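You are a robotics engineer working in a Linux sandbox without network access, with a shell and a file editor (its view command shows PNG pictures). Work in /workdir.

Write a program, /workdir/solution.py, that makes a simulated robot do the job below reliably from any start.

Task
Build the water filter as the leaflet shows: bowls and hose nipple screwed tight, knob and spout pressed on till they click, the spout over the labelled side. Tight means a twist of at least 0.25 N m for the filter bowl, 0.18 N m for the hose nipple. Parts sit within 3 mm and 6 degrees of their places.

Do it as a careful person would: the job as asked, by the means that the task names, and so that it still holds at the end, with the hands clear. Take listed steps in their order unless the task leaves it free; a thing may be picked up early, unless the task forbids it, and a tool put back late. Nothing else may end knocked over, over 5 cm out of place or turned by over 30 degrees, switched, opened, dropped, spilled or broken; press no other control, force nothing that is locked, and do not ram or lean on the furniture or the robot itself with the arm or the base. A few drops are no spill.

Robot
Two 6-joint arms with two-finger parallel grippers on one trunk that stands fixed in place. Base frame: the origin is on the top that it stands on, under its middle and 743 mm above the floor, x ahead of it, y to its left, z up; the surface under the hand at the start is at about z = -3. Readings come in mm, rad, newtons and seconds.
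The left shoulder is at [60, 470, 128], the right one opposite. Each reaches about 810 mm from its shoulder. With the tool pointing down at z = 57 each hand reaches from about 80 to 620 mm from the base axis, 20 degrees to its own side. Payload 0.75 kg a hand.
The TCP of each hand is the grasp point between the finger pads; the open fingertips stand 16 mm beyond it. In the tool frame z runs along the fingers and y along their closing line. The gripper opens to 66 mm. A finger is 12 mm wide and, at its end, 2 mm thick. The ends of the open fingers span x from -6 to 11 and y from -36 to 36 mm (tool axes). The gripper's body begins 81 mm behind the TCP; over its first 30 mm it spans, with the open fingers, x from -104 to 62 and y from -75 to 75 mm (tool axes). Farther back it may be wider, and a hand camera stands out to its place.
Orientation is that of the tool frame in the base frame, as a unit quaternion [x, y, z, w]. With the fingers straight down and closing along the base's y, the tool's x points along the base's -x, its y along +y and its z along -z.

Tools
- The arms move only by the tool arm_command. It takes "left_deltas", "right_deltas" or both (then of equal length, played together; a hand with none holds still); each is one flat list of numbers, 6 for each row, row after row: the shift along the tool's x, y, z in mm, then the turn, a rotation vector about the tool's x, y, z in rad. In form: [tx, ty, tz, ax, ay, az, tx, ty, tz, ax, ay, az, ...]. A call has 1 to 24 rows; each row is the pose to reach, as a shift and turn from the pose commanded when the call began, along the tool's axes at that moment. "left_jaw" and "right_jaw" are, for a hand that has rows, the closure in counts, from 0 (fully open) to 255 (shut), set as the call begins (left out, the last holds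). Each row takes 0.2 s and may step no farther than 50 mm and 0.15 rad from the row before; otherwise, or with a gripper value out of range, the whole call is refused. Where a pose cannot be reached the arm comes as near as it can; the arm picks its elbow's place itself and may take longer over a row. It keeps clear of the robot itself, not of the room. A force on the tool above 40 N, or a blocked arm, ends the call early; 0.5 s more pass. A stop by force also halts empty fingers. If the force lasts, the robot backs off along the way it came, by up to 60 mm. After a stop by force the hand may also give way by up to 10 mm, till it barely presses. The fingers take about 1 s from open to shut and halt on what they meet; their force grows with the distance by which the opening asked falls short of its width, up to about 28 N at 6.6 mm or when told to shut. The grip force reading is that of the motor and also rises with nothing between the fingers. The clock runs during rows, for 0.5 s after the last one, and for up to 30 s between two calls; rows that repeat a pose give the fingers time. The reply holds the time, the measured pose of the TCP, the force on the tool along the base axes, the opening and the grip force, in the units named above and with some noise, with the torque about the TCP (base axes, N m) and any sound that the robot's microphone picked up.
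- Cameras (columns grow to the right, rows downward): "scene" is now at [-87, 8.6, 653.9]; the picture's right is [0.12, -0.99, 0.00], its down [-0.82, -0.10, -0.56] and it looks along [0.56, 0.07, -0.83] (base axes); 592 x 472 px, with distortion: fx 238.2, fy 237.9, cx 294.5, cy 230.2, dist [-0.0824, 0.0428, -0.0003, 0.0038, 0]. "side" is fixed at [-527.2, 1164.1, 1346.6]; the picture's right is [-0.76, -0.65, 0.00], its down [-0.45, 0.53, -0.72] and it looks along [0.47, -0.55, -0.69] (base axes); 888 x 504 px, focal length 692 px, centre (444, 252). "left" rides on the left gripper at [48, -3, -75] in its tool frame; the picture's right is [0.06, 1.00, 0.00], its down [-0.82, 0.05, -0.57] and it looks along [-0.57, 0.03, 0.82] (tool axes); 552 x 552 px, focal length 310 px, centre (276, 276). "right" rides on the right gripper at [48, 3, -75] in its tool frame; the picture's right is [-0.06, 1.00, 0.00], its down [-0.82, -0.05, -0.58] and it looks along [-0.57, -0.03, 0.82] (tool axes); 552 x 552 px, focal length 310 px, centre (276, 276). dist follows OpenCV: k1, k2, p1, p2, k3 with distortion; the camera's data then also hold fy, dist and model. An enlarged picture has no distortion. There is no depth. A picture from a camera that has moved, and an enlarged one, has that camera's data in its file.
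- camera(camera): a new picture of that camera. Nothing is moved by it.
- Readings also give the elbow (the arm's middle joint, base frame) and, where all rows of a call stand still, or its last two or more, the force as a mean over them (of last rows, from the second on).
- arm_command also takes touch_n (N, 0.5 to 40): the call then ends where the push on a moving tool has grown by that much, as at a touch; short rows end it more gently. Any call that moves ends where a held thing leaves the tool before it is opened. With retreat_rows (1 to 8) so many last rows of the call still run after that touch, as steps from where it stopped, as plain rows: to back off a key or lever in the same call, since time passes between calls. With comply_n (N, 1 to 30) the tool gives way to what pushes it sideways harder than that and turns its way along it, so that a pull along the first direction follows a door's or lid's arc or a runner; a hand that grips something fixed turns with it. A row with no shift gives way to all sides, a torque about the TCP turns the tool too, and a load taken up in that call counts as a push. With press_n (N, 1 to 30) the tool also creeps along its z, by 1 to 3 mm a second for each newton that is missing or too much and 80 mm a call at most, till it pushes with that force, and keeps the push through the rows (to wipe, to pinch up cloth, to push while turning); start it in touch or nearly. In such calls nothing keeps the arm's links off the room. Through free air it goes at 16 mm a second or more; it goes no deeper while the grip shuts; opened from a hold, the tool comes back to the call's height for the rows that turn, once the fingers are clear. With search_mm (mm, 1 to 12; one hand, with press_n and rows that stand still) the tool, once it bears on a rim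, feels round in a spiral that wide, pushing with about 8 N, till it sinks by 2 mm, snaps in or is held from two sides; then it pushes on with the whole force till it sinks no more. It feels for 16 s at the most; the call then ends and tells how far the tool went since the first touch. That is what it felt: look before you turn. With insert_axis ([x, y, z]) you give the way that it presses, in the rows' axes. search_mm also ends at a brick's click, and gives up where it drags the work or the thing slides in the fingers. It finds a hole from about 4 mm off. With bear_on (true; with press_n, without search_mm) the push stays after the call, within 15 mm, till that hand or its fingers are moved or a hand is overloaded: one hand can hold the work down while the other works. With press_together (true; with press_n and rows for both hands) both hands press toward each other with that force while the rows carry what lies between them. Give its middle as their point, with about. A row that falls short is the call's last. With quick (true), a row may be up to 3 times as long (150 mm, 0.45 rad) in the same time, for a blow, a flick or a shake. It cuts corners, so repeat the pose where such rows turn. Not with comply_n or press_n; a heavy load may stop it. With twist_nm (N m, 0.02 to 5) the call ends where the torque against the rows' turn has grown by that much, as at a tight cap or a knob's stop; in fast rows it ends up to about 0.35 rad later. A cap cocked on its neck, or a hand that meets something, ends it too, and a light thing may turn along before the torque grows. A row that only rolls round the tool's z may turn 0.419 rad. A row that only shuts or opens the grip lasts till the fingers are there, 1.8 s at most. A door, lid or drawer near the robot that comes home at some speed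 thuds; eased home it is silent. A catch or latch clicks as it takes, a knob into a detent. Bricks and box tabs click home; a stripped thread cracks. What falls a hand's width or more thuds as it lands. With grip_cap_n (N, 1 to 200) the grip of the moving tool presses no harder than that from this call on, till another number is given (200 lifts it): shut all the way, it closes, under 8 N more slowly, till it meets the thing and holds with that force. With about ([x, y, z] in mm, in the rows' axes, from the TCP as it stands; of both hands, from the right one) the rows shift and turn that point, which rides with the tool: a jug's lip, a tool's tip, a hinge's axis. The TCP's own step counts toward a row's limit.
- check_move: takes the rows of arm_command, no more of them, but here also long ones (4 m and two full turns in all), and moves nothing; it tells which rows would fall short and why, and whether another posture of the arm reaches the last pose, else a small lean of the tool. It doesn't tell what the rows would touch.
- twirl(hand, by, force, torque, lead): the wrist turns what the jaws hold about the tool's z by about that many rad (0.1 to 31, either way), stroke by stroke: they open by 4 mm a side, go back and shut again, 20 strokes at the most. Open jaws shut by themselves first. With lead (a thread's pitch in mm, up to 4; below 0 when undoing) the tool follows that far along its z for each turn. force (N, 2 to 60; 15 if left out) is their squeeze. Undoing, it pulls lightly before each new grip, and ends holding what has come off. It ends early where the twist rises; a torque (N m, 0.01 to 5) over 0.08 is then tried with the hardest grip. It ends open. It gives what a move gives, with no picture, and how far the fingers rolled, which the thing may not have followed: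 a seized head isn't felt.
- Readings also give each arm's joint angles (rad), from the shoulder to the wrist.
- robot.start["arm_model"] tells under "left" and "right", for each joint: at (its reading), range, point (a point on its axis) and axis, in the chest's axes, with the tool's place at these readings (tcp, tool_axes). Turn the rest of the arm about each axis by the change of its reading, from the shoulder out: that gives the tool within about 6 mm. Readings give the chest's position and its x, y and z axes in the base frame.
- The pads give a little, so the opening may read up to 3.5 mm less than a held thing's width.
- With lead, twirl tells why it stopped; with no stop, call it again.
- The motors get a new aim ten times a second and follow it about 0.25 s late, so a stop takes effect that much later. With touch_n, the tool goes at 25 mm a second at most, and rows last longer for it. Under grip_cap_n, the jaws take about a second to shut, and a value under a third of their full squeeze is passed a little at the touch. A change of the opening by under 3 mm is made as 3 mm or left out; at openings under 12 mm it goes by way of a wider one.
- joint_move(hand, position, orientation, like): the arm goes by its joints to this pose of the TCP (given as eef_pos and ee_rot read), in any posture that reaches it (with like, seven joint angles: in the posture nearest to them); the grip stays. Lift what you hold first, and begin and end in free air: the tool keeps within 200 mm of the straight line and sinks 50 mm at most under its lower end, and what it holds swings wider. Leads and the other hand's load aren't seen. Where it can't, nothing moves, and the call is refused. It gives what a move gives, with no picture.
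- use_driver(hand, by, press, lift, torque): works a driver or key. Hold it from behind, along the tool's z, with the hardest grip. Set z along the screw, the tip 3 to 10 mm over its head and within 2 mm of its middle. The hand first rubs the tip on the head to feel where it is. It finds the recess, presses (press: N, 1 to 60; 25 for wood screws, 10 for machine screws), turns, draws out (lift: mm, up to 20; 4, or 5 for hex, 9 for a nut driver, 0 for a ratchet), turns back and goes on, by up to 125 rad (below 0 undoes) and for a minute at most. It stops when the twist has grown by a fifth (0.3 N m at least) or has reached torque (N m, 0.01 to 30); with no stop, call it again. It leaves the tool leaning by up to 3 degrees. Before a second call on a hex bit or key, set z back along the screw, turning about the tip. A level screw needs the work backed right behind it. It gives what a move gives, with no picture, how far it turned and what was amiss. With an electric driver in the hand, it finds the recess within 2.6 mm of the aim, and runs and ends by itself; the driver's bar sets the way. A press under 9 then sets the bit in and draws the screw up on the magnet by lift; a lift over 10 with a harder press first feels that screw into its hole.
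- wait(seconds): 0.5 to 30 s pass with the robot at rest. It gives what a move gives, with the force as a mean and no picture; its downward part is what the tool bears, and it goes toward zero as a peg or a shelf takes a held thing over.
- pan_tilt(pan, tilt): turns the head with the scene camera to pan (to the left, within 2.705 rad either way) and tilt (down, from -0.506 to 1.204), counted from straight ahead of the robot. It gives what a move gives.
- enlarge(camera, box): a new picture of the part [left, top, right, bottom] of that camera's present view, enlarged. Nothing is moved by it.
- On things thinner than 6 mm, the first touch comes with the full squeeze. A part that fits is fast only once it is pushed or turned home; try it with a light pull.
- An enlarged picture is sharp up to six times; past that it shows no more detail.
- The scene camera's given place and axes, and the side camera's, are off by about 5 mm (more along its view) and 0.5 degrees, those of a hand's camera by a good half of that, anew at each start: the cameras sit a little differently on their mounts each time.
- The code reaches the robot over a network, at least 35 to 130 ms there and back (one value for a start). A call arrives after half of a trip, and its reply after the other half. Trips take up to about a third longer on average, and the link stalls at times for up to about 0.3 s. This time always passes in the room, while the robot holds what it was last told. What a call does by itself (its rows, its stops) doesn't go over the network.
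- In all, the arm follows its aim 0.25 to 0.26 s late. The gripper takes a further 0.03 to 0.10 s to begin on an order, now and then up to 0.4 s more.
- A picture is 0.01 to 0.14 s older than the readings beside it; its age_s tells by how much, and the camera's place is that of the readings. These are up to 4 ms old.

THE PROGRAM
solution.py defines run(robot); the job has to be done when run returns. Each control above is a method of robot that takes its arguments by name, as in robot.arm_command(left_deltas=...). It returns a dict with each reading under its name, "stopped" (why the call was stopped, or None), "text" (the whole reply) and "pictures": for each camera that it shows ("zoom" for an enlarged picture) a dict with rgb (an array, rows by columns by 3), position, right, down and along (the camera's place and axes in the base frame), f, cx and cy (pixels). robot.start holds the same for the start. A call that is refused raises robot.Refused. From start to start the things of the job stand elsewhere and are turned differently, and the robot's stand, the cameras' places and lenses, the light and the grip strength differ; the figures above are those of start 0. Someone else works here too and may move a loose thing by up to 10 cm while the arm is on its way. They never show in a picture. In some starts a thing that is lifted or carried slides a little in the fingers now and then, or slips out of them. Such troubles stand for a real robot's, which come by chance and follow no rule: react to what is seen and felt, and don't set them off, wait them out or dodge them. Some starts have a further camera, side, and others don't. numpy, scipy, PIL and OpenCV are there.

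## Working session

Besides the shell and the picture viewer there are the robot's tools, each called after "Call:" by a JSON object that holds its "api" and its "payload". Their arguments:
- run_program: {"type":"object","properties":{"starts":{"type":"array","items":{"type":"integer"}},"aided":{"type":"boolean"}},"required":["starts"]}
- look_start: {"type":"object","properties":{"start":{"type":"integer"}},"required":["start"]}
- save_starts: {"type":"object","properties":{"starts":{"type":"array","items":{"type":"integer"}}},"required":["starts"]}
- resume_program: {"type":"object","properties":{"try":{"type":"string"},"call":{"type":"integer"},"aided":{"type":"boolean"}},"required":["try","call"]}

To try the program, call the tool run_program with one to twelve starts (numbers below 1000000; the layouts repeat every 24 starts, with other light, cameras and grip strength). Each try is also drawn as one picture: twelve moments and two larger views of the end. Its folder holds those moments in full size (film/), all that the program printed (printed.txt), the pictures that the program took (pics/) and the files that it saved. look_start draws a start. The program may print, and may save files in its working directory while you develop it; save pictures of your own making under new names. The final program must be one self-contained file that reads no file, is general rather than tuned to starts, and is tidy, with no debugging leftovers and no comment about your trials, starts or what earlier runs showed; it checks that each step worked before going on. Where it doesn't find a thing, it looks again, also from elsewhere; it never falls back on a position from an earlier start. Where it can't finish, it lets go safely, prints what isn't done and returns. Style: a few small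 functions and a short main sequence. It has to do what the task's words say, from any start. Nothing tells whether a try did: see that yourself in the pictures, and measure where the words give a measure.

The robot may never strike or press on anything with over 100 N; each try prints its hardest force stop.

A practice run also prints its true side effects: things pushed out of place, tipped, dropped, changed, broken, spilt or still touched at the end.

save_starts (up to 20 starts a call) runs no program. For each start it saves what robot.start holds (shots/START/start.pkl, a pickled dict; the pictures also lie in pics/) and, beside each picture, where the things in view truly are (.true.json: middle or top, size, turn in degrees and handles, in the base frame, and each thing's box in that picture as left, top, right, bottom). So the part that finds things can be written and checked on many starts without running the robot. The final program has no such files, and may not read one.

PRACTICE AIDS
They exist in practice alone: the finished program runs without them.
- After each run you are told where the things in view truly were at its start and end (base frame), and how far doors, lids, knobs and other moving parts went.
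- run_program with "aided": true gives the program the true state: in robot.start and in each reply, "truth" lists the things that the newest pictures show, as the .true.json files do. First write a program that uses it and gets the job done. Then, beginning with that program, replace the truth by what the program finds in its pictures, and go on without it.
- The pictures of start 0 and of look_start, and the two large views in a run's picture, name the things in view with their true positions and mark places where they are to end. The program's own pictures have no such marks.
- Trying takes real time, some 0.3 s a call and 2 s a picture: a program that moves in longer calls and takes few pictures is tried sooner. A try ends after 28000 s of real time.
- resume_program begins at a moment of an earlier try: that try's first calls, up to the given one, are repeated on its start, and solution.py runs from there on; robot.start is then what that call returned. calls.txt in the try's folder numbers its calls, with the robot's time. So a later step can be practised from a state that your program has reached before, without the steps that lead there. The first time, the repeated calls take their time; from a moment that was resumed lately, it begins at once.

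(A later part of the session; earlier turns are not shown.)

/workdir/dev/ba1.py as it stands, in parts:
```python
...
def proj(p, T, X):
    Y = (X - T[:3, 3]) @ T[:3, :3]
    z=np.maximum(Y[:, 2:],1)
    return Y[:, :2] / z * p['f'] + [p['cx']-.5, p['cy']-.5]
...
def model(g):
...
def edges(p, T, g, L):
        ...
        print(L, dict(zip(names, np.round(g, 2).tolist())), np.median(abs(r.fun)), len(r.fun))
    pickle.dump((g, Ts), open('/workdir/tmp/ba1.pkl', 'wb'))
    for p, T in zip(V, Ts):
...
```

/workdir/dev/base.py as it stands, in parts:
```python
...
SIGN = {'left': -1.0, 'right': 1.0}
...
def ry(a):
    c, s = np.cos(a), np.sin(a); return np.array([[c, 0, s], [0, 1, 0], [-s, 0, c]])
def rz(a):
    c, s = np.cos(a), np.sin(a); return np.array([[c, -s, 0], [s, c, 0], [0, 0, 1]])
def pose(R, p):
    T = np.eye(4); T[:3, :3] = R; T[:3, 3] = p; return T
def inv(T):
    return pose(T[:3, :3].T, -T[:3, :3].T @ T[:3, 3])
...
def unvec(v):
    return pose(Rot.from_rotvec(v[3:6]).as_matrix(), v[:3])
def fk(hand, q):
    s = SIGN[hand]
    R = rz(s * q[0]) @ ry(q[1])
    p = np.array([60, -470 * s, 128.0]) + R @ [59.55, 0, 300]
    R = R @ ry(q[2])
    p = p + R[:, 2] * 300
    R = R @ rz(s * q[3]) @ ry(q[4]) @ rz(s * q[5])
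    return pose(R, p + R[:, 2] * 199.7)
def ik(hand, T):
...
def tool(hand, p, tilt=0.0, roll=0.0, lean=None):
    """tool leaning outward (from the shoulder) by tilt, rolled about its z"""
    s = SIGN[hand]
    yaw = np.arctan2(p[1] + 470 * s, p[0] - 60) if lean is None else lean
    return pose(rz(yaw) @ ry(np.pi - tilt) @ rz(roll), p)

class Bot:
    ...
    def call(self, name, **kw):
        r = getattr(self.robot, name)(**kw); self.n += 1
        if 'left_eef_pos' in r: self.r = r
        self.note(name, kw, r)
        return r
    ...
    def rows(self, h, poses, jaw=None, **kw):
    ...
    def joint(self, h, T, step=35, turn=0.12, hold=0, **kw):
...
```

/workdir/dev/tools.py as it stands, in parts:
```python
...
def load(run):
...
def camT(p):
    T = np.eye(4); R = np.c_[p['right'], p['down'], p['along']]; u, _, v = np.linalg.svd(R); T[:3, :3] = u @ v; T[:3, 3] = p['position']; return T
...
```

View /workdir/tmp/a.png

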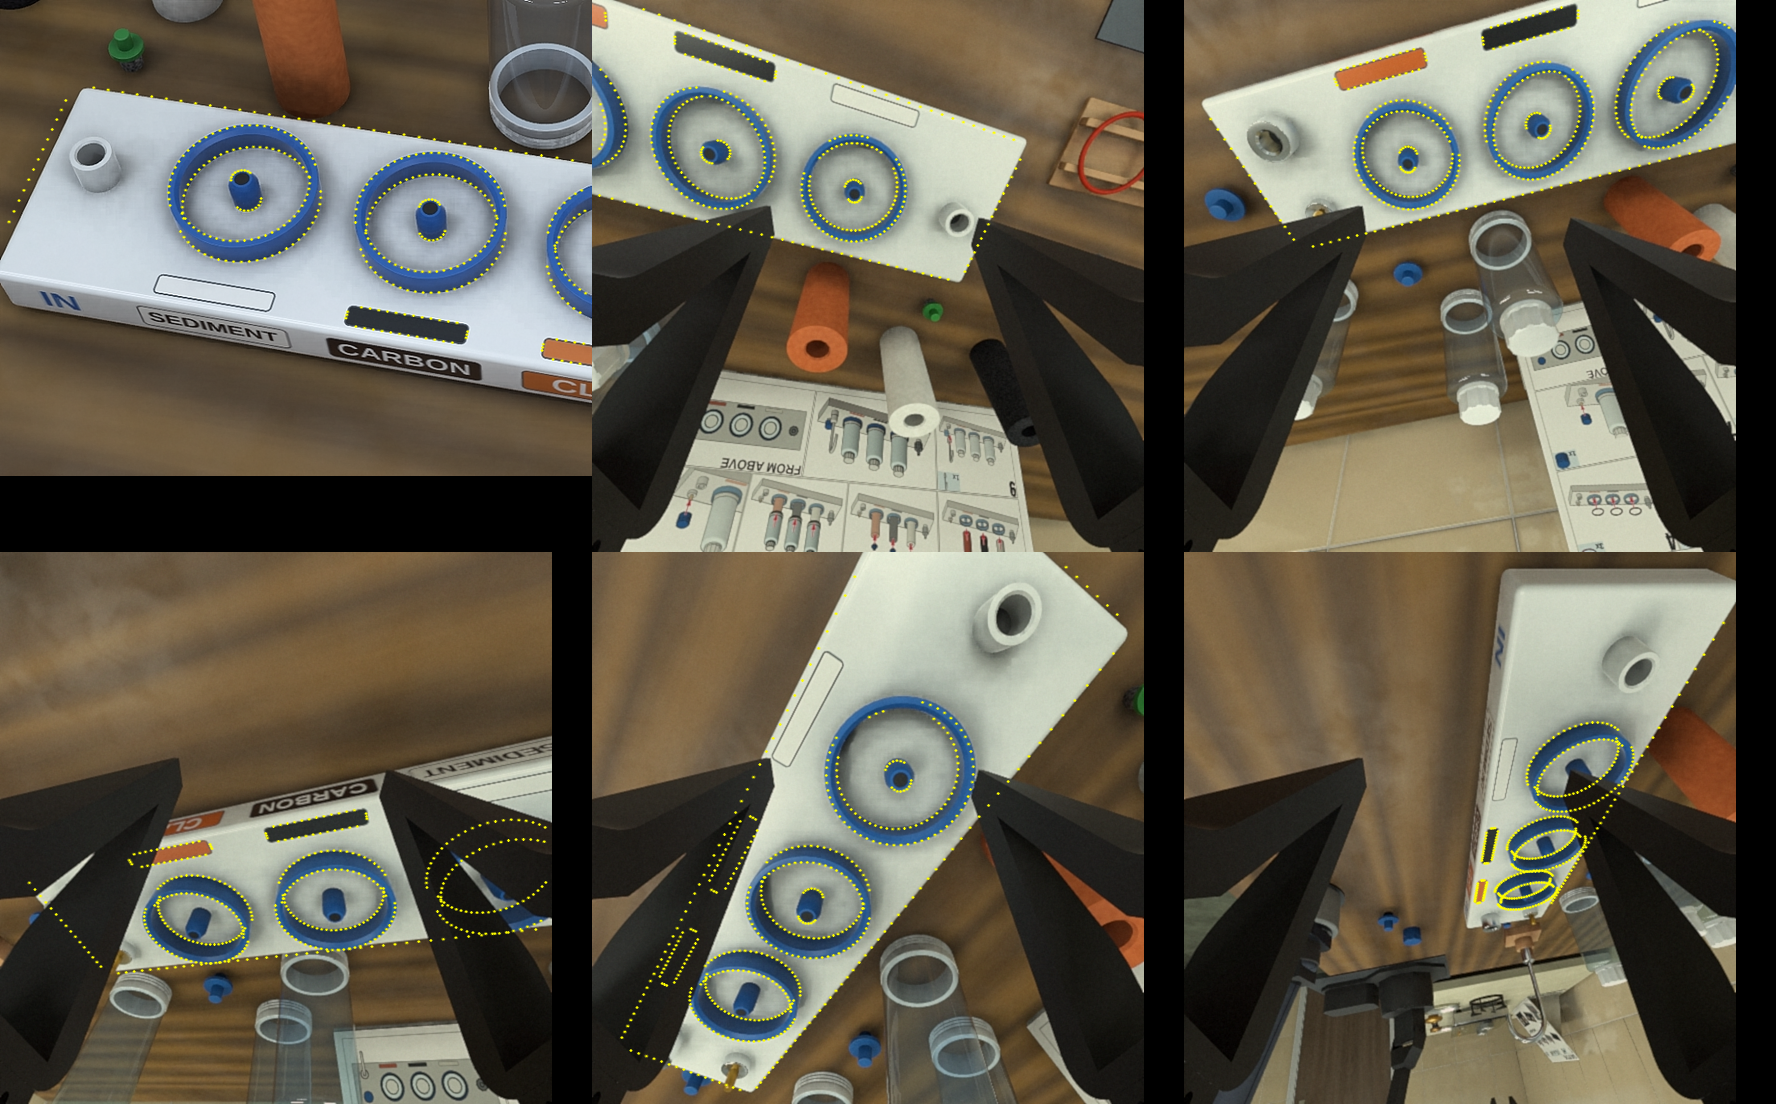

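```bash
cd /workdir; cat > dev/ba2.py <<'EOF'
from ba1 import *
log, P = load(3); V = P[1:3] + P[8:]
g, Ts = pickle.load(open('/workdir/tmp/ba1.pkl', 'rb')); g[9] = 216; g[8]=-222
H = pose(rz(np.radians(-3.7)), [299, 107, 30])
keep=[i for i,p in enumerate(V) if p['file'][-13:-4].strip('/') not in ('043_left','093_right')]
V=[V[i] for i in keep]; Ts=[Ts[i] for i in keep]
ng=len(g)
for L in (8, 8, 6, 6, 4, 4, 3, 3, 2, 2, 2):
    E = [edges(p, T, g, L) for p, T in zip(V, Ts)]
    for it in range(4):
        Ms=[model(g)[0]]+[model(g+np.eye(ng)[k]*.01)[0] for k in range(ng)]
        A=np.eye(ng+6*len(V))*1e-3; bb=np.zeros(len(A)); allr=[]
        for i,(p,T,e) in enumerate(zip(V,Ts,E)):
            f=lambda T,M:((proj(p,T,M[e[0]])-e[1])*e[2]).sum(1)
            r=f(T,Ms[0]); J=np.array([(f(T,M)-r)/.01 for M in Ms[1:]]+[(f(T@unvec(np.eye(6)[k]*1e-4),Ms[0])-r)/1e-4 for k in range(6)]).T
            w=1/(1+(r/max(.3,L/6))**2); ix=np.r_[:ng,ng+6*i:ng+6*i+6]
            A[np.ix_(ix,ix)]+=J.T@(J*w[:,None]); bb[ix]-=J.T@(r*w); allr.append(r)
        x=np.linalg.solve(A,bb); g=g+x[:ng]; Ts=[T@unvec(x[ng+6*i:ng+6*i+6]) for i,T in enumerate(Ts)]
    print(L, np.round(g, 2), np.median(abs(np.concatenate(allr))))
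print(dict(zip(names, np.round(g, 2).tolist())))
pickle.dump((g, Ts, [{k:v for k,v in p.items() if k not in('ch','dark')} for p in V]), open('/workdir/tmp/ba2.pkl', 'wb'))
for p, T,r in zip(V, Ts,allr):
    d = H @ T; c = camT(p)
    print(p['file'][-13:], len(r), '%.2f' % np.median(abs(r)), d[:3, 3] - c[:3, 3], np.degrees(Rot.from_matrix(d[:3, :3] @ c[:3, :3].T).as_rotvec()))
EOF
cd dev; time python3 ba2.py | tail -42 | head -12
cat > kin1.py <<'EOF'
from ba1 import *
g, Ts, V = pickle.load(open('/workdir/tmp/ba2.pkl', 'rb'))
CAM={'left':pose(np.array([[0.0607,-0.8157,-0.5753],[0.9982,0.05,0.0345],[0.0006,-0.5764,0.8172]]),[48,-3,-75]),'right':pose(np.array([[-0.0607,-0.8157,-0.5753],[0.9982,-0.05,-0.0345],[-0.0006,-0.5764,0.8172]]),[48,3,-75])}
def frames(hand,q):
    s=SIGN[hand]; out=[]; R=rz(s*q[0]); p=np.array([60,-470*s,128.]); out.append((p,s*R[:,2])); out.append((p,R[:,1]))
    R=R@ry(q[1]); p=p+R@[59.55,0,300]; out.append((p,R[:,1])); R=R@ry(q[2]); out.append((p+R[:,2]*200,s*R[:,2])); p=p+R[:,2]*300
    R=R@rz(s*q[3]); out.append((p,R[:,1])); R=R@ry(q[4]); out.append((p+R[:,2]*100,s*R[:,2])); return out
def grav(hand,q):
    F=frames(hand,q); T=fk(hand,q)
    masses=[(1,(F[1][0]+F[2][0])/2+ (F[2][0]-F[1][0])*.2,.8),(2,(F[2][0]+F[3][0])/2,.35),(3,(F[3][0]+F[4][0])/2,.4),(5,T[:3,3]-T[:3,2]*110,.75)]
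    return np.array([sum(np.cross(c-F[j][0],[0,0,-9.81*m])@F[j][1] for k,c,m in masses if k>=j)/1000 for j in range(6)])
D=[]
for p,T in zip(V,Ts):
    h=p['cam']
    if h=='scene': continue
    s=p['state']; q=np.array(s[h+'_joint angles'])[[0,1,3,4,5,6]]
    D.append((h,q,T,camT(p),ik(h,p['cmd'][h]),p['file'][-13:]))
def res(x,mode,show=False):
    H=pose(rz(x[3]),x[:3]); sc=x[4]; out=[]
    for h,q,T,C,qc,nm in D:
        y=x[5:][:24] if h=='left' else x[5:][24:]
        dq=y[:6]+(y[6:12]*grav(h,q) if 'g' in mode else 0)
        if 'b' in mode: dq=dq+y[18:24]*np.tanh(grav(h,q)/.05)
        M=fk(h,q+dq)@inv(fk(h,q))@C
        if 'c' in mode: M=M@unvec(y[12:18])
        T2=T.copy(); T2[:3,3]*=sc; W=H@T2
        e=np.r_[W[:3,3]-M[:3,3],Rot.from_matrix(W[:3,:3]@M[:3,:3].T).as_rotvec()*200]
        if show: print(nm,e[:3],np.degrees(e[3:]/200),np.degrees(q),grav(h,q))
        out.append(e)
    return np.array(out)
x0=np.r_[299,107,30,-.065,1,np.zeros(48)]
pr=np.r_[[1e-3]*4,1e-3,np.tile(np.r_[[5]*6,[5]*6,[.3]*3,[100]*3,[20]*6],2)]
if __name__=='__main__':
  for mode in ('','c','g','gc','gcb'):
    r=least_squares(lambda x:np.r_[res(x,mode).ravel(),(x-x0)*pr],x0,x_scale='jac',loss='soft_l1'); e=res(r.x,mode,mode=='gc'); x=r.x
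    print(mode,'rms',np.sqrt((e**2).mean(0))*[1,1,1,.286,.286,.286],'head',x[:3],np.degrees(x[3]),round(x[4],4))
    for y in (x[5:29],x[29:]): print('   off',np.degrees(y[:6]),'flex',np.degrees(y[6:12]),'cam',y[12:15],np.degrees(y[15:18]),'bl',np.degrees(y[18:]))
EOF
time python3 kin1.py
```

```text
3 [  39.22   34.95   13.45   -1.      7.12   17.87  -69.14   56.61 -227.49  216.07  -64.55  -53.22   31.29    6.01    0.  ] 0.2782844122660926
3 [  39.23   34.92   13.38   -1.06    7.11   17.83  -69.14   56.59 -227.54  216.07  -64.55  -53.22   31.29    6.02    0.  ] 0.2748572385188023
2 [  39.26   34.87   13.25   -1.17    7.08   17.75  -69.15   56.59 -227.64  216.16  -64.54  -53.21   31.31    6.05    0.  ] 0.2590693007223673
2 [  39.27   34.85   13.2    -1.2     7.07   17.71  -69.16   56.58 -227.7   216.23  -64.55  -53.22   31.32    6.07    0.  ] 0.2582817459417493
2 [  39.28   34.84   13.18   -1.21    7.08   17.71  -69.17   56.58 -227.74  216.29  -64.55  -53.22   31.32    6.06    0.  ] 0.2571758174401796
{'Ro': 39.28, 'Ri': 34.84, 'H': 13.18, 'floor': -1.21, 'rs': 7.08, 'hs': 17.71, 'x0': -69.17, 'x1': 56.58, 'y0': -227.74, 'y1': 216.29, 'lx0': -64.55, 'lx1': -53.22, 'ly': 31.32, 'rt': 6.06, 'ring_x': 0.0}
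/004_zoom.png 291 0.31 [10.52 -2.12 -0.63] [0.17 0.76 0.17]
/005_zoom.png 284 0.38 [ -2.99  -9.05 -11.41] [ 0.62 -0.63  0.5 ]
/012_left.png 214 0.26 [ 1.05  5.97 -4.06] [0.6  3.57 2.23]
/015_left.png 509 0.19 [ 2.51  7.13 -2.69] [0.75 3.39 1.98]
/017_left.png 356 0.25 [ 4.8   6.29 -2.81] [0.96 2.8  1.84]
/020_left.png 445 0.29 [ 5.23 10.04 -6.03] [1.18 3.86 2.04]
 rms [1.38 1.17 1.25 0.2  0.31 0.1 ] head [294.18 103.81  33.01] -3.4482930412511923 0.9904
   off [-0.78  0.75 -0.14  1.41  2.36  1.49] flex [-0.  0.  0.  0. -0.  0.] cam [ 0. -0.  0.] [ 0.  0. -0.] bl [ 0.  0. -0. -0. -0. -0.]
   off [ 0.63 -0.71  1.21 -0.44 -0.92 -2.62] flex [0. 0. 0. 0. 0. 0.] cam [0. 0. 0.] [0. 0. 0.] bl [0. 0. 0. 0. 0. 0.]
c rms [1.16 0.66 1.07 0.18 0.32 0.1 ] head [293.81 104.    32.52] -3.3820202146071683 0.995
   off [-0.86  0.7  -0.18  1.36  2.48  1.5 ] flex [-0. -0.  0.  0. -0. -0.] cam [-0.88 -0.79 -0.62] [-0.02 -0.06 -0.02] bl [-0. -0. -0. -0.  0.  0.]
   off [ 0.6  -0.1   0.75 -0.38 -0.88 -2.7 ] flex [ 0.  0. -0. -0.  0.  0.] cam [ 0.65 -0.38 -4.69] [-0.23 -0.05 -0.07] bl [0. 0. 0. 0. 0. 0.]
g rms [1.45 1.12 1.17 0.2  0.29 0.1 ] head [294.31 103.19  32.9 ] -3.515094722783955 0.991
   off [-0.75  0.97 -0.02  1.39  2.3   1.45] flex [-0.   -0.03 -0.07 -1.31  0.55  0.  ] cam [ 0.  0. -0.] [ 0.  0. -0.] bl [ 0. -0. -0.  0.  0.  0.]
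   off [ 0.62 -1.13  1.17 -0.46 -1.08 -2.57] flex [0.   0.05 0.05 1.01 0.93 0.  ] cam [0. 0. 0.] [0. 0. 0.] bl [0. 0. 0. 0. 0. 0.]
/012_left.png [-0.11 -0.96  0.69] [ 0.14 -0.05  0.02] [ 40.28 -31.28 129.6   -4.3   51.39 -19.48] [0.   1.71 3.83 0.04 0.33 0.  ]
/015_left.png [ 0.6  -0.04 -0.15] [ 0.12  0.24 -0.07] [ 36.78 -13.18 110.01   2.41  82.51 -45.61] [ 0.    3.3   3.51 -0.03  0.01 -0.  ]
/017_left.png [-0.24  2.67 -1.08] [-0.2  -0.19 -0.12] [47.1   1.09 94.31  3.9  87.78 53.69] [ 0.    4.8   3.48 -0.04 -0.04  0.  ]
/020_left.png [ 1.79  0.38 -0.36] [ 0.03  0.61 -0.06] [ 48.59  -9.68 108.     1.09  66.98 -67.9 ] [ 0.    3.83  3.66 -0.01  0.17  0.  ]
/022_left.png [ 0.29 -0.03 -0.39] [ 0.08  0.02 -0.05] [55.92  9.8  79.58  2.81 86.    9.  ] [ 0.    5.8   3.58 -0.03  0.05  0.  ]
/024_left.png [-0.46  0.24 -0.57] [-0.01 -0.12 -0.02] [57.58  8.82 81.82 -1.09 82.22 26.13] [0.   5.73 3.61 0.01 0.08 0.  ]
/027_left.png [-1.21  0.38 -0.12] [-0.13 -0.11 -0.12] [67.72 26.18 54.89 -7.68 97.29 44.81] [0.   7.26 3.51 0.09 0.02 0.  ]
/029_left.png [-0.43  0.61  0.04] [-0.01 -0.17 -0.07] [64.69 26.53 54.37  0.69 97.8  48.19] [ 0.    7.29  3.5  -0.01  0.01  0.  ]
/031_left.png [ 0.5  -0.    0.17] [-0.23  0.29 -0.06] [ 65.2  -22.17 131.32  -5.21  47.38   4.81] [0.   2.43 3.6  0.04 0.26 0.  ]
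/034_left.png [1.73 0.42 1.18] [-0.17  0.54 -0.03] [ 63.43 -22.98 131.89  -1.32  46.29  51.62] [0.   2.36 3.62 0.01 0.28 0.  ]
/036_left.png [ 1.39 -0.03  0.89] [ 0.09  0.3  -0.  ] [ 69.39   5.5  104.62   4.81  65.37  42.  ] [ 0.    5.15  3.37 -0.05  0.05  0.  ]
/038_left.png [ 1.78 -0.16  1.26] [ 0.03  0.26 -0.01] [ 67.49  -1.32 116.2   12.49  46.98  45.21] [ 0.    4.48  3.41 -0.09  0.2  -0.  ]
/041_left.png [ 1.32  0.46 -1.64] [-0.22  0.07 -0.  ] [ 41.88 -28.71 110.92   6.02  66.12 -72.19] [ 0.    1.99  3.85 -0.06  0.34 -0.  ]
/046_left.png [-0.75 -0.37 -0.62] [-0.06 -0.23 -0.07] [ 51.68   8.82  99.58  -2.98  81.42 -14.9 ] [ 0.    5.36  3.24  0.03 -0.11 -0.  ]
/048_left.png [-0.12  0.15  1.07] [0.09 0.1  0.  ] [ 48.13  -3.5  116.6    3.9   55.81 -60.1 ] [ 0.    4.21  3.38 -0.03  0.13  0.  ]
/051_left.png [-1.12 -0.61 -0.18] [ 0.35 -0.22  0.03] [65.32 24.52 79.13 -9.63 94.48 52.83] [ 0.    6.84  3.23  0.11 -0.2   0.  ]
/053_left.png [-0.64  0.51 -0.58] [-0.24 -0.33 -0.06] [ 57.41  14.21  93.91   7.68  73.51 -23.89] [ 0.    5.99  3.34 -0.08 -0.02  0.  ]
/056_left.png [-3.63 -0.02  0.04] [ 0.23 -0.71  0.22] [ 47.5  -40.11 141.     4.7   57.98 -53.11] [ 0.    0.72  3.71 -0.05  0.24 -0.  ]
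/058_left.png [-0.69 -0.38  0.7 ] [ 0.1  -0.01  0.31] [ 42.   -49.62 150.52  13.92  44.69 -25.1 ] [ 0.    0.    3.84 -0.11  0.36 -0.  ]
064_right.png [ 0.33 -0.19 -0.64] [-0.03 -0.02 -0.03] [61.59  0.11 94.42  2.18 69.39 -1.49] [ 0.    4.92  3.7  -0.02  0.18  0.  ]
066_right.png [ 1.36 -0.15 -0.47] [0.14 0.29 0.03] [ 61.19 -11.29 113.62   5.9   39.48 -61.08] [ 0.    3.85  3.86 -0.04  0.41  0.  ]
069_right.png [-0.86  0.12 -0.11] [-0.01 -0.38 -0.12] [66.92 13.01 79.98 -3.61 61.02 39.88] [ 0.    6.35  3.82  0.04  0.29 -0.  ]
071_right.png [-1.   -1.97 -1.35] [ 0.22 -0.29  0.03] [ 64.    37.99  35.41   5.61 107.72  32.2 ] [ 0.    8.05  3.37 -0.06 -0.01 -0.  ]
074_right.png [-0.5  -0.3   0.85] [-0.13 -0.02  0.05] [ 62.68   2.81 116.88   0.52  21.43 -35.7 ] [ 0.    4.98  3.48 -0.    0.41  0.  ]
076_right.png [-0.01 -0.74  0.25] [-0.1   0.19  0.03] [ 61.59  23.78  76.49   2.58  83.59 -11.8 ] [ 0.    6.98  3.43 -0.03 -0.04 -0.  ]
078_right.png [-0.32  0.07 -1.97] [ 0.18 -0.03  0.14] [72.42 22.98 77.29 11.69 91.39 15.53] [ 0.    6.82  3.34 -0.13 -0.13 -0.  ]
081_right.png [0.5  1.09 2.48] [-0.27  0.47 -0.  ] [78.38 12.72 90.58 -2.18 72.31 66.41] [0.   6.   3.49 0.02 0.05 0.  ]
083_right.png [ 0.15 -0.36 -0.38] [0.6  0.33 0.23] [ 76.78  12.72 104.79   4.41  25.73  -4.3 ] [ 0.    6.04  3.53 -0.02  0.39 -0.  ]
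086_right.png [-0.25  0.57  0.99] [-0.01  0.1   0.02] [79.3  26.87 74.6  -6.19 71.68 17.99] [ 0.    7.35  3.54  0.07  0.08 -0.  ]
088_right.png [ 2.9  -0.1   0.18] [-0.02  0.24 -0.08] [68.18  3.38 76.2  -8.59 82.51  1.6 ] [0.   5.23 3.68 0.1  0.2  0.  ]
090_right.png [1.99 0.37 0.84] [-0.06  0.08 -0.11] [65.09  0.   81.07 -1.72 74.89 27.27] [0.   4.96 3.76 0.02 0.27 0.  ]
095_right.png [ 0.36 -1.09  1.31] [-0.2   0.02 -0.04] [ 60.22 -21.49 114.31  -2.12  66.81  -9.11] [ 0.    2.66  3.76  0.02  0.23 -0.  ]
097_right.png [-1.06 -0.1  -0.49] [ 0.1  -0.23 -0.06] [ 75.    16.39  75.92  -4.53  74.83 -46.52] [ 0.    6.54  3.68  0.05  0.15 -0.  ]
100_right.png [-1.33  0.01 -0.85] [ 0.22 -0.38  0.05] [ 75.     7.79  92.48  -6.02  51.39 -57.93] [ 0.    5.8   3.79  0.05  0.31 -0.  ]
gc rms [1.23 0.72 0.92 0.18 0.28 0.1 ] head [293.17 104.02  32.06] -3.4002110154555085 0.9972
   off [-0.83  0.62  1.49  1.38  2.32  1.51] flex [ 0.   -0.   -0.47 -1.48  1.39  0.  ] cam [-0.99 -1.41 -0.73] [ 0.06 -0.01  0.02] bl [ 0. -0.  0.  0.  0. -0.]
   off [ 0.68 -0.64  1.1  -0.35 -0.95 -2.63] flex [ 0.    0.06 -0.08  1.44  1.05 -0.  ] cam [ 0.73 -1.2  -3.96] [-0.17 -0.09 -0.1 ] bl [0. 0. 0. 0. 0. 0.]
gcb rms [1.24 0.73 0.92 0.18 0.27 0.09] head [293.37 103.95  31.95] -3.4178024272058183 0.9969
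   off [-0.84  0.68  1.21  1.4   2.25  1.47] flex [-0.   -0.01 -0.41 -4.47  0.61  0.  ] cam [-0.92 -1.3  -0.86] [ 0.06 -0.01  0.02] bl [0.   0.04 0.08 0.25 0.17 0.  ]
   off [ 0.66 -0.58  1.04 -0.35 -0.98 -2.64] flex [-0.    0.06 -0.08  1.93  0.94 -0.  ] cam [ 0.73 -1.2  -3.91] [-0.16 -0.09 -0.1 ] bl [ 0.   -0.04  0.06 -0.05  0.03  0.  ]
real	0m3.100s
user	0m3.113s
sys	0m0.144s

real	0m38.906s
user	0m44.052s
sys	0m0.060s
```

```bash
cd /workdir; cat >> dev/base.py <<'EOF'
def frames(hand,q):
    s=SIGN[hand]; out=[]; R=rz(s*q[0]); p=np.array([60,-470*s,128.]); out.append((p,s*R[:,2])); out.append((p,R[:,1]))
    R=R@ry(q[1]); p=p+R@[59.55,0,300]; out.append((p,R[:,1])); R=R@ry(q[2]); out.append((p+R[:,2]*200,s*R[:,2])); p=p+R[:,2]*300
    R=R@rz(s*q[3]); out.append((p,R[:,1])); R=R@ry(q[4]); out.append((p+R[:,2]*100,s*R[:,2])); return out
def jac(hand,q):
    p=fk(hand,q)[:3,3]
    return np.array([np.r_[np.cross(a,p-o)/1000,a] for o,a in frames(hand,q)]).T
def grav(hand,q):
    F=frames(hand,q); T=fk(hand,q)
    masses=[(1,(F[1][0]+F[2][0])/2+ (F[2][0]-F[1][0])*.2,.8),(2,(F[2][0]+F[3][0])/2,.35),(3,(F[3][0]+F[4][0])/2,.4),(5,T[:3,3]-T[:3,2]*110,.75)]
    return np.array([sum(np.cross(c-F[j][0],[0,0,-9.81*m])@F[j][1] for k,c,m in masses if k>=j)/1000 for j in range(6)])
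EOF
cat > dev/e2.py <<'EOF'
OFF = {'left': np.radians([-0.86, 0.7, -0.18, 1.36, 2.48, 1.5]), 'right': np.radians([0.6, -0.1, 0.75, -0.38, -0.88, -2.7])}
CAM = {'left': pose(Rot.from_matrix([[0.0607,-0.8157,-0.5753],[0.9982,0.05,0.0345],[0.0006,-0.5764,0.8172]]).as_matrix(),[48,-3,-75]),
       'right': pose(Rot.from_matrix([[-0.0607,-0.8157,-0.5753],[0.9982,-0.05,-0.0345],[-0.0006,-0.5764,0.8172]]).as_matrix(),[48,3,-75])}
def nom(h, T): return fk(h, ik(h, T) - OFF[h])
def jm(b, h, T):
    b.cmd[h] = T
    return b.call('joint_move', hand=h, position=T[:3, 3].tolist(), orientation=Rot.from_matrix(T[:3, :3]).as_quat().tolist())
def show(b, h, tag):
    q = b.q(h); tau = jac(h, q).T @ np.r_[b.r[h + '_force'], b.r[h + '_ft_torque']]
    print(tag, b.r['t'], 'q', np.degrees(q), 'lag', np.degrees(q - ik(h, b.cmd[h])), 'tau', tau)
def zoom(b, h, X, half):
    C = fk(h, b.q(h) + OFF[h]) @ CAM[h]; Y = inv(C) @ np.r_[X, 1]
    u = Y[:2] / Y[2] * 309.5 + 276; r = max(half / Y[2] * 309.5, 46)
    u = np.clip(u, r, 552 - r)
    return b.call('enlarge', camera=h, box=[int(u[0] - r), int(u[1] - r), int(u[0] + r), int(u[1] + r)])
def main(b):
    h = 'left'
    T = tool(h, [280, 200, 200]); r = jm(b, h, T); print(r['text']); show(b, h, 'jm')
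    b.call('wait', seconds=1); show(b, h, 'wait')
    q0 = ik(h, T); q = q0.copy()
    for d in [.25] * 7 + [-.25] * 10 + [1, 1, -.5, -.5, -.5, -.5]:
        q = q + np.radians(d); b.rows(h, [fk(h, q)]); show(b, h, 'step %.2f' % d)
    b.call('wait', seconds=2); show(b, h, 'wait')
    jm(b, h, T); show(b, h, 'jm')
    h = 'right'; T = tool(h, [250, -100, 200]); r = jm(b, h, T); show(b, h, 'jm')
    q = ik(h, T)
    for d in [.5] * 4 + [-.5] * 6:
        q = q + np.radians(d); b.rows(h, [fk(h, q)]); show(b, h, 'step %.2f' % d)
    def look(h, tcp, tilt, X, lean=None, roll=0):
        T = tool(h, np.array(tcp, float), tilt, roll, lean)
        b.joint(h, nom(h, T), hold=2); b.call('camera', camera=h)
        for x in X: zoom(b, h, x[:3], x[3])
    look('right', [210, -130, 110], 0.45, [(246, -82, 42, 25), (309, -87, 42, 20), (288, 3, 38, 50)], lean=0.8)
    look('right', [290, -100, 130], 0.0, [(246, -82, 42, 25), (309, -87, 42, 20), (290, -177, 11, 25)])
    look('right', [200, -220, 140], 0.2, [(290, -177, 11, 25)])
    look('right', [130, -270, 60], 0.5, [(119, -180, 9, 25), (95, -93, 11, 25)])
    look('right', [220, -340, 90], 0.6, [(307, -280, 40, 40), (290, -177, 11, 25)], lean=0.5)
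    look('right', [170, -360, 200], 0.6, [(307, -303, 110, 100)])
    look('right', [300, -200, 240], 0.5, [(425, -155, 72, 90), (425, -155, 10, 45), (425, -155, 135, 40)])
    b.joint('right', tool('right', [250, -620, 300]))
    look('left', [250, 330, 100], 0.45, [(306, 288, 42, 25), (300, 205, 38, 50)])
    look('left', [340, 330, 70], 0.6, [(418, 310, 12, 22)], lean=-0.2)
    look('left', [310, 340, 150], 0.1, [(306, 288, 42, 25)])
    look('left', [290, 463, 60], 0.6, [(345, 463, 21, 32)])
    look('left', [241, 495, 90], 0.0, [(241, 495, 16, 45)])
    b.joint('left', tool('left', [250, 200, 200], 0, 0, 0), hold=1)
    b.call('enlarge', camera='scene', box=[160, 110, 320, 240])
    b.call('enlarge', camera='side', box=[330, 90, 530, 290])
    b.joint('left', tool('left', [250, 200, 200], 0, np.pi / 2, 0), hold=1, jaw=255)
    b.call('enlarge', camera='scene', box=[160, 110, 320, 240])
    b.call('enlarge', camera='side', box=[330, 90, 530, 290])
    b.call('camera', camera='left')
    print(b.r['text'])
EOF
cat dev/base.py dev/e2.py > solution.py
```

```text
(no output)
```

Call:
{"api": "run_program", "payload": {"starts": [0]}}

```text
start 0: the program ran to its end; ended at 73 s after 91 calls; force stops 0; side effects: none; picture: runs/004_start0/film.png
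truly, at the start (base frame, mm): rubber seal middle [242.0, 575.0, 16.0], turned -91.0 degrees; sediment cartridge middle [477.0, 290.0, 50.0], turned -60.0 degrees; end plug middle [95.0, -93.0, 11.0], turned -56.0 degrees; rubber seal middle [241.0, 495.0, 16.0], turned -91.0 degrees; carbon cartridge middle [475.0, 401.0, 50.0], turned -105.0 degrees; end plug middle [423.0, -52.0, 11.0], turned -90.0 degrees; rubber seal middle [239.0, 414.0, 16.0], turned -91.0 degrees; clay cartridge middle [412.0, 197.0, 50.0], turned -95.0 degrees; end plug middle [290.0, -177.0, 11.0], turned -107.0 degrees; inlet sieve middle [418.0, 310.0, 12.0], turned -73.0 degrees; filter bowl middle [416.0, 57.0, 72.0], turned -60.0 degrees; filter bowl middle [510.0, -7.0, 72.0], turned -99.0 degrees; filter bowl middle [425.0, -155.0, 72.0], turned -55.0 degrees; hose nipple middle [345.0, 463.0, 21.0], turned -108.0 degrees; filter tap knob middle [119.0, -180.0, 9.0], turned -65.0 degrees; filter spout middle [307.0, -303.0, 107.0], turned -87.0 degrees
truly, at the end (base frame, mm): rubber seal middle [242.0, 575.0, 16.0], turned -91.0 degrees; sediment cartridge middle [477.0, 290.0, 50.0], turned -60.0 degrees; end plug middle [95.0, -93.0, 11.0], turned -56.0 degrees; rubber seal middle [241.0, 495.0, 16.0], turned -91.0 degrees; carbon cartridge middle [475.0, 401.0, 50.0], turned -105.0 degrees; end plug middle [423.0, -52.0, 11.0], turned -90.0 degrees; rubber seal middle [239.0, 414.0, 16.0], turned -91.0 degrees; clay cartridge middle [412.0, 197.0, 50.0], turned -95.0 degrees; end plug middle [290.0, -177.0, 11.0], turned -107.0 degrees; inlet sieve middle [418.0, 310.0, 12.0], turned -73.0 degrees; filter bowl middle [416.0, 57.0, 72.0], turned -60.0 degrees; filter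 bowl middle [510.0, -7.0, 72.0], turned -99.0 degrees; filter bowl middle [425.0, -155.0, 72.0], turned -55.0 degrees; hose nipple middle [345.0, 463.0, 21.0], turned -108.0 degrees; filter tap knob middle [119.0, -180.0, 9.0], turned -65.0 degrees; filter spout middle [307.0, -303.0, 107.0], turned -87.0 degrees
2 83.82 -0.52] lag [ 0.63  1.29  0.94 -0.17  0.33  0.23] tau [ 0.19  1.36  0.96  0.24 -0.21  0.09]
jm 24.4 q [50.71 -1.32 97.8  -0.29 84.22 -0.11] lag [-0.12  0.54  0.19 -0.29 -0.02 -0.11] tau [ 0.02 -0.45 -1.09 -0.13 -0.56 -0.1 ]
jm 26.3 q [62.68 11.4  82.1   0.   87.72  0.  ] lag [-0.14  0.31  1.05 -0.   -0.13  0.  ] tau [ 0.07  0.96  3.27  0.01  1.89 -0.03]
step 0.50 27.1 q [63.03 12.2  81.99  0.4  88.52  0.17] lag [-0.29  0.61  0.43 -0.1   0.17 -0.33] tau [-0.3   0.87  2.06 -0.27  1.04 -0.11]
step 0.50 27.9 q [63.48 12.72 81.99  0.69 88.81  0.57] lag [-0.34  0.63 -0.07 -0.31 -0.04 -0.43] tau [-0.05 -0.84 -0.87 -0.12 -0.19 -0.1 ]
step 0.50 28.8 q [64.11 13.01 82.51  1.2  89.38  1.09] lag [-0.2   0.42 -0.05 -0.3   0.03 -0.41] tau [ 0.14 -1.22 -1.12 -0.02 -0.22 -0.09]
step 0.50 29.5 q [64.57 13.18 83.59  1.78 89.61  1.49] lag [-0.25  0.09  0.54 -0.22 -0.24 -0.51] tau [ 0.01 -1.03 -1.16 -0.09 -0.23 -0.12]
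step -0.50 30.3 q [64.52 13.18 83.71  1.78 89.5   1.49] lag [ 0.2   0.59  1.15  0.28  0.14 -0.01] tau [0.45 1.17 2.57 0.36 1.23 0.12]
step -0.50 31.1 q [63.88 13.18 83.19  1.2  88.81  0.97] lag [ 0.07  1.09  1.14  0.2  -0.04 -0.03] tau [0.38 1.07 1.09 0.3  0.3  0.16]
step -0.50 31.8 q [63.48 13.18 82.51  0.52 88.41  0.69] lag [0.16 1.59 0.95 0.02 0.06 0.19] tau [0.13 1.88 1.72 0.13 0.34 0.08]
step -0.50 32.6 q [63.08 12.78 82.22  0.11 87.89  0.17] lag [0.26 1.69 1.16 0.11 0.04 0.17] tau [ 0.37  1.46  0.87  0.27 -0.1   0.09]
step -0.50 33.4 q [62.62 12.09 81.59 -0.57 87.61 -0.17] lag [ 0.31  1.5   1.03 -0.07  0.25  0.33] tau [0.38 1.51 1.13 0.3  0.08 0.1 ]
step -0.50 34.2 q [61.88 11.8  80.67 -0.92 87.38 -0.92] lag [0.06 1.71 0.61 0.08 0.52 0.08] tau [ 0.27  1.83  1.16  0.25 -0.03  0.08]
t: 72.8
left_eef_pos: [249.6, 203.2, 193.6]
left_ee_rot: [0.705, 0.71, 0.002, -0.01]
left_force: [-1.1, 2.5, -1.5]
left_ft_torque: [0.0, 0.05, 0.13]
left_opening: 0.0
left_gripper_force: 22.2
left_joint angles: [0.953, -0.084, 0.0, 1.784, 0.0, 1.464, -0.611]
left_elbow: [80.1, 441.9, 432.1]
right_eef_pos: [249.9, -618.3, 292.7]
right_ee_rot: [0.326, 0.945, 0.005, -0.014]
right_force: [-0.4, 0.1, -3.5]
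right_ft_torque: [-0.04, -0.08, 0.08]
right_opening: 66.0
right_gripper_force: 0.1
right_joint angles: [-0.663, -0.349, 0.0, 1.712, 0.0, 1.81, 0.002]
right_elbow: [23.3, -441.3, 430.0]
left joints allow a turn about the tool's z of: [2.443, -3.665]
chest position: [-0.1, 0.1, 127.9]
chest axes: [[1.0, 0.0, 0.0], [0.0, 1.0, 0.0], [0.0, 0.0, 1.0]]
head pan, tilt: [0.117, 0.97]
```

```bash
cd /workdir; d=$(ls -d runs/* | tail -1); echo $d; cat $d/printed.txt | cut -c1-200 | grep -v "^right_\|^chest\|^head"; ls $d/pics | grep png | tr '\n' ' '
```

```text
runs/004_start0
t: 1.4
left_eef_pos: [280.8, 201.6, 198.3]
left_ee_rot: [0.424, 0.906, 0.0, -0.003]
left_force: [0.0, 0.2, 3.0]
left_ft_torque: [0.01, 0.09, 0.12]
left_opening: 66.0
left_gripper_force: 0.0
left_joint angles: [0.881, -0.03, 0.0, 1.707, 0.002, 1.471, 0.005]
left_elbow: [91.9, 431.1, 430.3]
jm 1.4 q [50.48 -1.72 97.8   0.11 84.28  0.29] lag [-0.35  0.14  0.19  0.11  0.04  0.29] tau [-0.16 -0.99 -0.79  0.05  0.1   0.12]
wait 2.9 q [50.48 -1.72 97.8   0.11 84.22  0.29] lag [-0.35  0.14  0.19  0.11 -0.02  0.29] tau [-0.03 -1.17 -1.05  0.11  0.09  0.1 ]
step 0.25 3.7 q [50.71 -1.38 98.09  0.11 84.63  0.29] lag [-0.37  0.23  0.23 -0.14  0.13  0.04] tau [-0.15 -0.9  -0.76 -0.15 -0.11 -0.04]
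step 0.25 4.5 q [50.82 -0.97 98.09  0.4  84.8   0.29] lag [-0.5   0.38 -0.02 -0.1   0.05 -0.21] tau [-0.51 -1.25 -0.91 -0.31 -0.01  0.04]
step 0.25 5.2 q [50.99 -0.92 98.78  0.69 84.8   0.29] lag [-0.58  0.19  0.42 -0.06 -0.2  -0.46] tau [-0.64 -0.92 -1.21 -0.38 -0.35  0.02]
step 0.25 6.0 q [51.28 -0.69 99.01  0.97 84.91  0.57] lag [-0.55  0.17  0.4  -0.03 -0.33 -0.43] tau [-0.29 -1.02 -1.11 -0.31 -0.27 -0.11]
step 0.25 6.8 q [51.62 -0.29 99.12  1.09 85.43  0.97] lag [-0.45  0.32  0.26 -0.16 -0.07 -0.28] tau [-0.34 -1.17 -1.23 -0.31 -0.24 -0.13]
step 0.25 7.6 q [51.8  -0.11 99.29  1.38 85.49  1.2 ] lag [-0.53  0.24  0.18 -0.12 -0.26 -0.3 ] tau [-0.19 -0.91 -0.73 -0.21  0.01 -0.1 ]
step 0.25 8.3 q [51.91  0.   99.92  1.78 85.6   1.32] lag [-0.67  0.11  0.56  0.03 -0.4  -0.43] tau [-0.39 -0.91 -1.03 -0.38 -0.15 -0.12]
step -0.25 9.1 q [51.91  0.11 99.98  1.72 85.71  1.32] lag [-0.42  0.47  0.87  0.22 -0.03 -0.18] tau [-0.38  0.22  2.05 -0.16  1.14  0.03]
step -0.25 9.9 q [51.91  0.11 99.98  1.2  85.43  1.32] lag [-0.17  0.72  1.12 -0.05 -0.07  0.07] tau [-0.18  1.    1.53  0.01  0.49  0.06]
step -0.25 10.7 q [51.91  0.11 99.81  0.92 85.08  1.2 ] lag [ 0.08  0.97  1.2  -0.08 -0.16  0.2 ] tau [0.15 1.31 1.23 0.22 0.14 0.11]
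step -0.25 11.4 q [51.91  0.11 99.29  0.69 85.08  1.09] lag [ 0.33  1.22  0.93 -0.06  0.09  0.34] tau [-0.21  1.45  1.21 -0.06  0.06  0.04]
step -0.25 12.3 q [51.62  0.11 99.01  0.69 84.91  0.69] lag [0.3  1.47 0.9  0.19 0.17 0.19] tau [ 0.34  1.38  0.97  0.29 -0.03  0.1 ]
step -0.25 13.1 q [51.62 -0.29 98.78  0.17 84.51  0.57] lag [ 0.55  1.32  0.92 -0.08  0.01  0.32] tau [ 0.13  1.17 -0.    0.2  -0.59  0.1 ]
step -0.25 13.8 q [51.22 -0.57 98.38  0.11 84.51  0.11] lag [0.4  1.28 0.77 0.11 0.26 0.11] tau [-0.02  1.23  0.4  -0.02 -0.37  0.06]
step -0.25 14.6 q [50.88 -0.8  98.2  -0.17 83.88 -0.11] lag [ 0.3   1.31  0.84  0.08 -0.12  0.14] tau [ 0.28  0.93  0.1   0.29 -0.4   0.08]
step -0.25 15.4 q [50.59 -0.97 97.98 -0.29 83.88 -0.52] lag [ 0.27  1.38  0.86  0.21  0.13 -0.02] tau [ 0.06  1.27  0.85  0.16 -0.25  0.09]
step -0.25 16.2 q [50.59 -1.09 97.8  -0.8  83.71 -0.57] lag [ 0.52  1.52  0.94 -0.05  0.21  0.18] tau [ 0.58  1.52  1.06  0.44 -0.13  0.14]
step 1.00 16.9 q [50.71 -1.2  98.2   0.11 84.11  0.11] lag [-0.37  0.4   0.34 -0.14 -0.39 -0.14] tau [-0.18 -0.67 -1.05 -0.26 -0.43 -0.12]
step 1.00 17.7 q [51.68 -0.57 99.41  0.97 85.08  0.97] lag [-0.4   0.03  0.55 -0.28 -0.41 -0.28] tau [-0.26 -0.92 -1.05 -0.25 -0.26 -0.07]
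step -0.50 18.6 q [51.68 -0.57 99.41  0.8  85.03  0.97] lag [0.1  0.53 1.05 0.05 0.03 0.22] tau [0.02 0.65 1.46 0.05 0.7  0.06]
step -0.50 19.4 q [51.68 -0.57 99.12  0.17 84.68  0.57] lag [ 0.6   1.03  1.26 -0.08  0.19  0.32] tau [0.14 1.03 1.18 0.2  0.27 0.1 ]
step -0.50 20.2 q [50.88 -0.69 98.38 -0.11 84.   -0.29] lag [ 0.3   1.42  1.02  0.14 -0.   -0.04] tau [ 0.21  1.52  1.2   0.17 -0.07  0.05]
step -0.50 21.0 q [50.71 -1.32 97.92 -0.92 83.82 -0.4 ] lag [ 0.63  1.29  1.06 -0.17  0.33  0.35] tau [ 0.38  1.39  0.72  0.33 -0.27  0.14]
wait 23.6 q [50.71 -1.32 97.8  -0.92 83.82 -0.52] lag [ 0.63  1.29  0.94 -0.17  0.33  0.23] tau [ 0.19  1.36  0.96  0.24 -0.21  0.09]
jm 24.4 q [50.71 -1.32 97.8  -0.29 84.22 -0.11] lag [-0.12  0.54  0.19 -0.29 -0.02 -0.11] tau [ 0.02 -0.45 -1.09 -0.13 -0.56 -0.1 ]
jm 26.3 q [62.68 11.4  82.1   0.   87.72  0.  ] lag [-0.14  0.31  1.05 -0.   -0.13  0.  ] tau [ 0.07  0.96  3.27  0.01  1.89 -0.03]
step 0.50 27.1 q [63.03 12.2  81.99  0.4  88.52  0.17] lag [-0.29  0.61  0.43 -0.1   0.17 -0.33] tau [-0.3   0.87  2.06 -0.27  1.04 -0.11]
step 0.50 27.9 q [63.48 12.72 81.99  0.69 88.81  0.57] lag [-0.34  0.63 -0.07 -0.31 -0.04 -0.43] tau [-0.05 -0.84 -0.87 -0.12 -0.19 -0.1 ]
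step 0.50 28.8 q [64.11 13.01 82.51  1.2  89.38  1.09] lag [-0.2   0.42 -0.05 -0.3   0.03 -0.41] tau [ 0.14 -1.22 -1.12 -0.02 -0.22 -0.09]
step 0.50 29.5 q [64.57 13.18 83.59  1.78 89.61  1.49] lag [-0.25  0.09  0.54 -0.22 -0.24 -0.51] tau [ 0.01 -1.03 -1.16 -0.09 -0.23 -0.12]
step -0.50 30.3 q [64.52 13.18 83.71  1.78 89.5   1.49] lag [ 0.2   0.59  1.15  0.28  0.14 -0.01] tau [0.45 1.17 2.57 0.36 1.23 0.12]
step -0.50 31.1 q [63.88 13.18 83.19  1.2  88.81  0.97] lag [ 0.07  1.09  1.14  0.2  -0.04 -0.03] tau [0.38 1.07 1.09 0.3  0.3  0.16]
step -0.50 31.8 q [63.48 13.18 82.51  0.52 88.41  0.69] lag [0.16 1.59 0.95 0.02 0.06 0.19] tau [0.13 1.88 1.72 0.13 0.34 0.08]
step -0.50 32.6 q [63.08 12.78 82.22  0.11 87.89  0.17] lag [0.26 1.69 1.16 0.11 0.04 0.17] tau [ 0.37  1.46  0.87  0.27 -0.1   0.09]
step -0.50 33.4 q [62.62 12.09 81.59 -0.57 87.61 -0.17] lag [ 0.31  1.5   1.03 -0.07  0.25  0.33] tau [0.38 1.51 1.13 0.3  0.08 0.1 ]
step -0.50 34.2 q [61.88 11.8  80.67 -0.92 87.38 -0.92] lag [0.06 1.71 0.61 0.08 0.52 0.08] tau [ 0.27  1.83  1.16  0.25 -0.03  0.08]
t: 72.8
left_eef_pos: [249.6, 203.2, 193.6]
left_ee_rot: [0.705, 0.71, 0.002, -0.01]
left_force: [-1.1, 2.5, -1.5]
left_ft_torque: [0.0, 0.05, 0.13]
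left_opening: 0.0
left_gripper_force: 22.2
left_joint angles: [0.953, -0.084, 0.0, 1.784, 0.0, 1.464, -0.611]
left_elbow: [80.1, 441.9, 432.1]
left joints allow a turn about the tool's z of: [2.443, -3.665]
000_left.png 000_right.png 000_scene.png 000_side.png 046_right.png 047_zoom.png 048_zoom.png 049_zoom.png 051_right.png 052_zoom.png 053_zoom.png 054_zoom.png 057_right.png 058_zoom.png 060_right.png 061_zoom.png 062_zoom.png 064_right.png 065_zoom.png 066_zoom.png 069_right.png 070_zoom.png 072_right.png 073_zoom.png 074_zoom.png 075_zoom.png 079_left.png 080_zoom.png 081_zoom.png 083_left.png 084_zoom.png 087_left.png 088_zoom.png 090_left.png 091_zoom.png 093_left.png 094_zoom.png 097_zoom.png 098_zoom.png 100_zoom.png 101_zoom.png 102_left.png 
```

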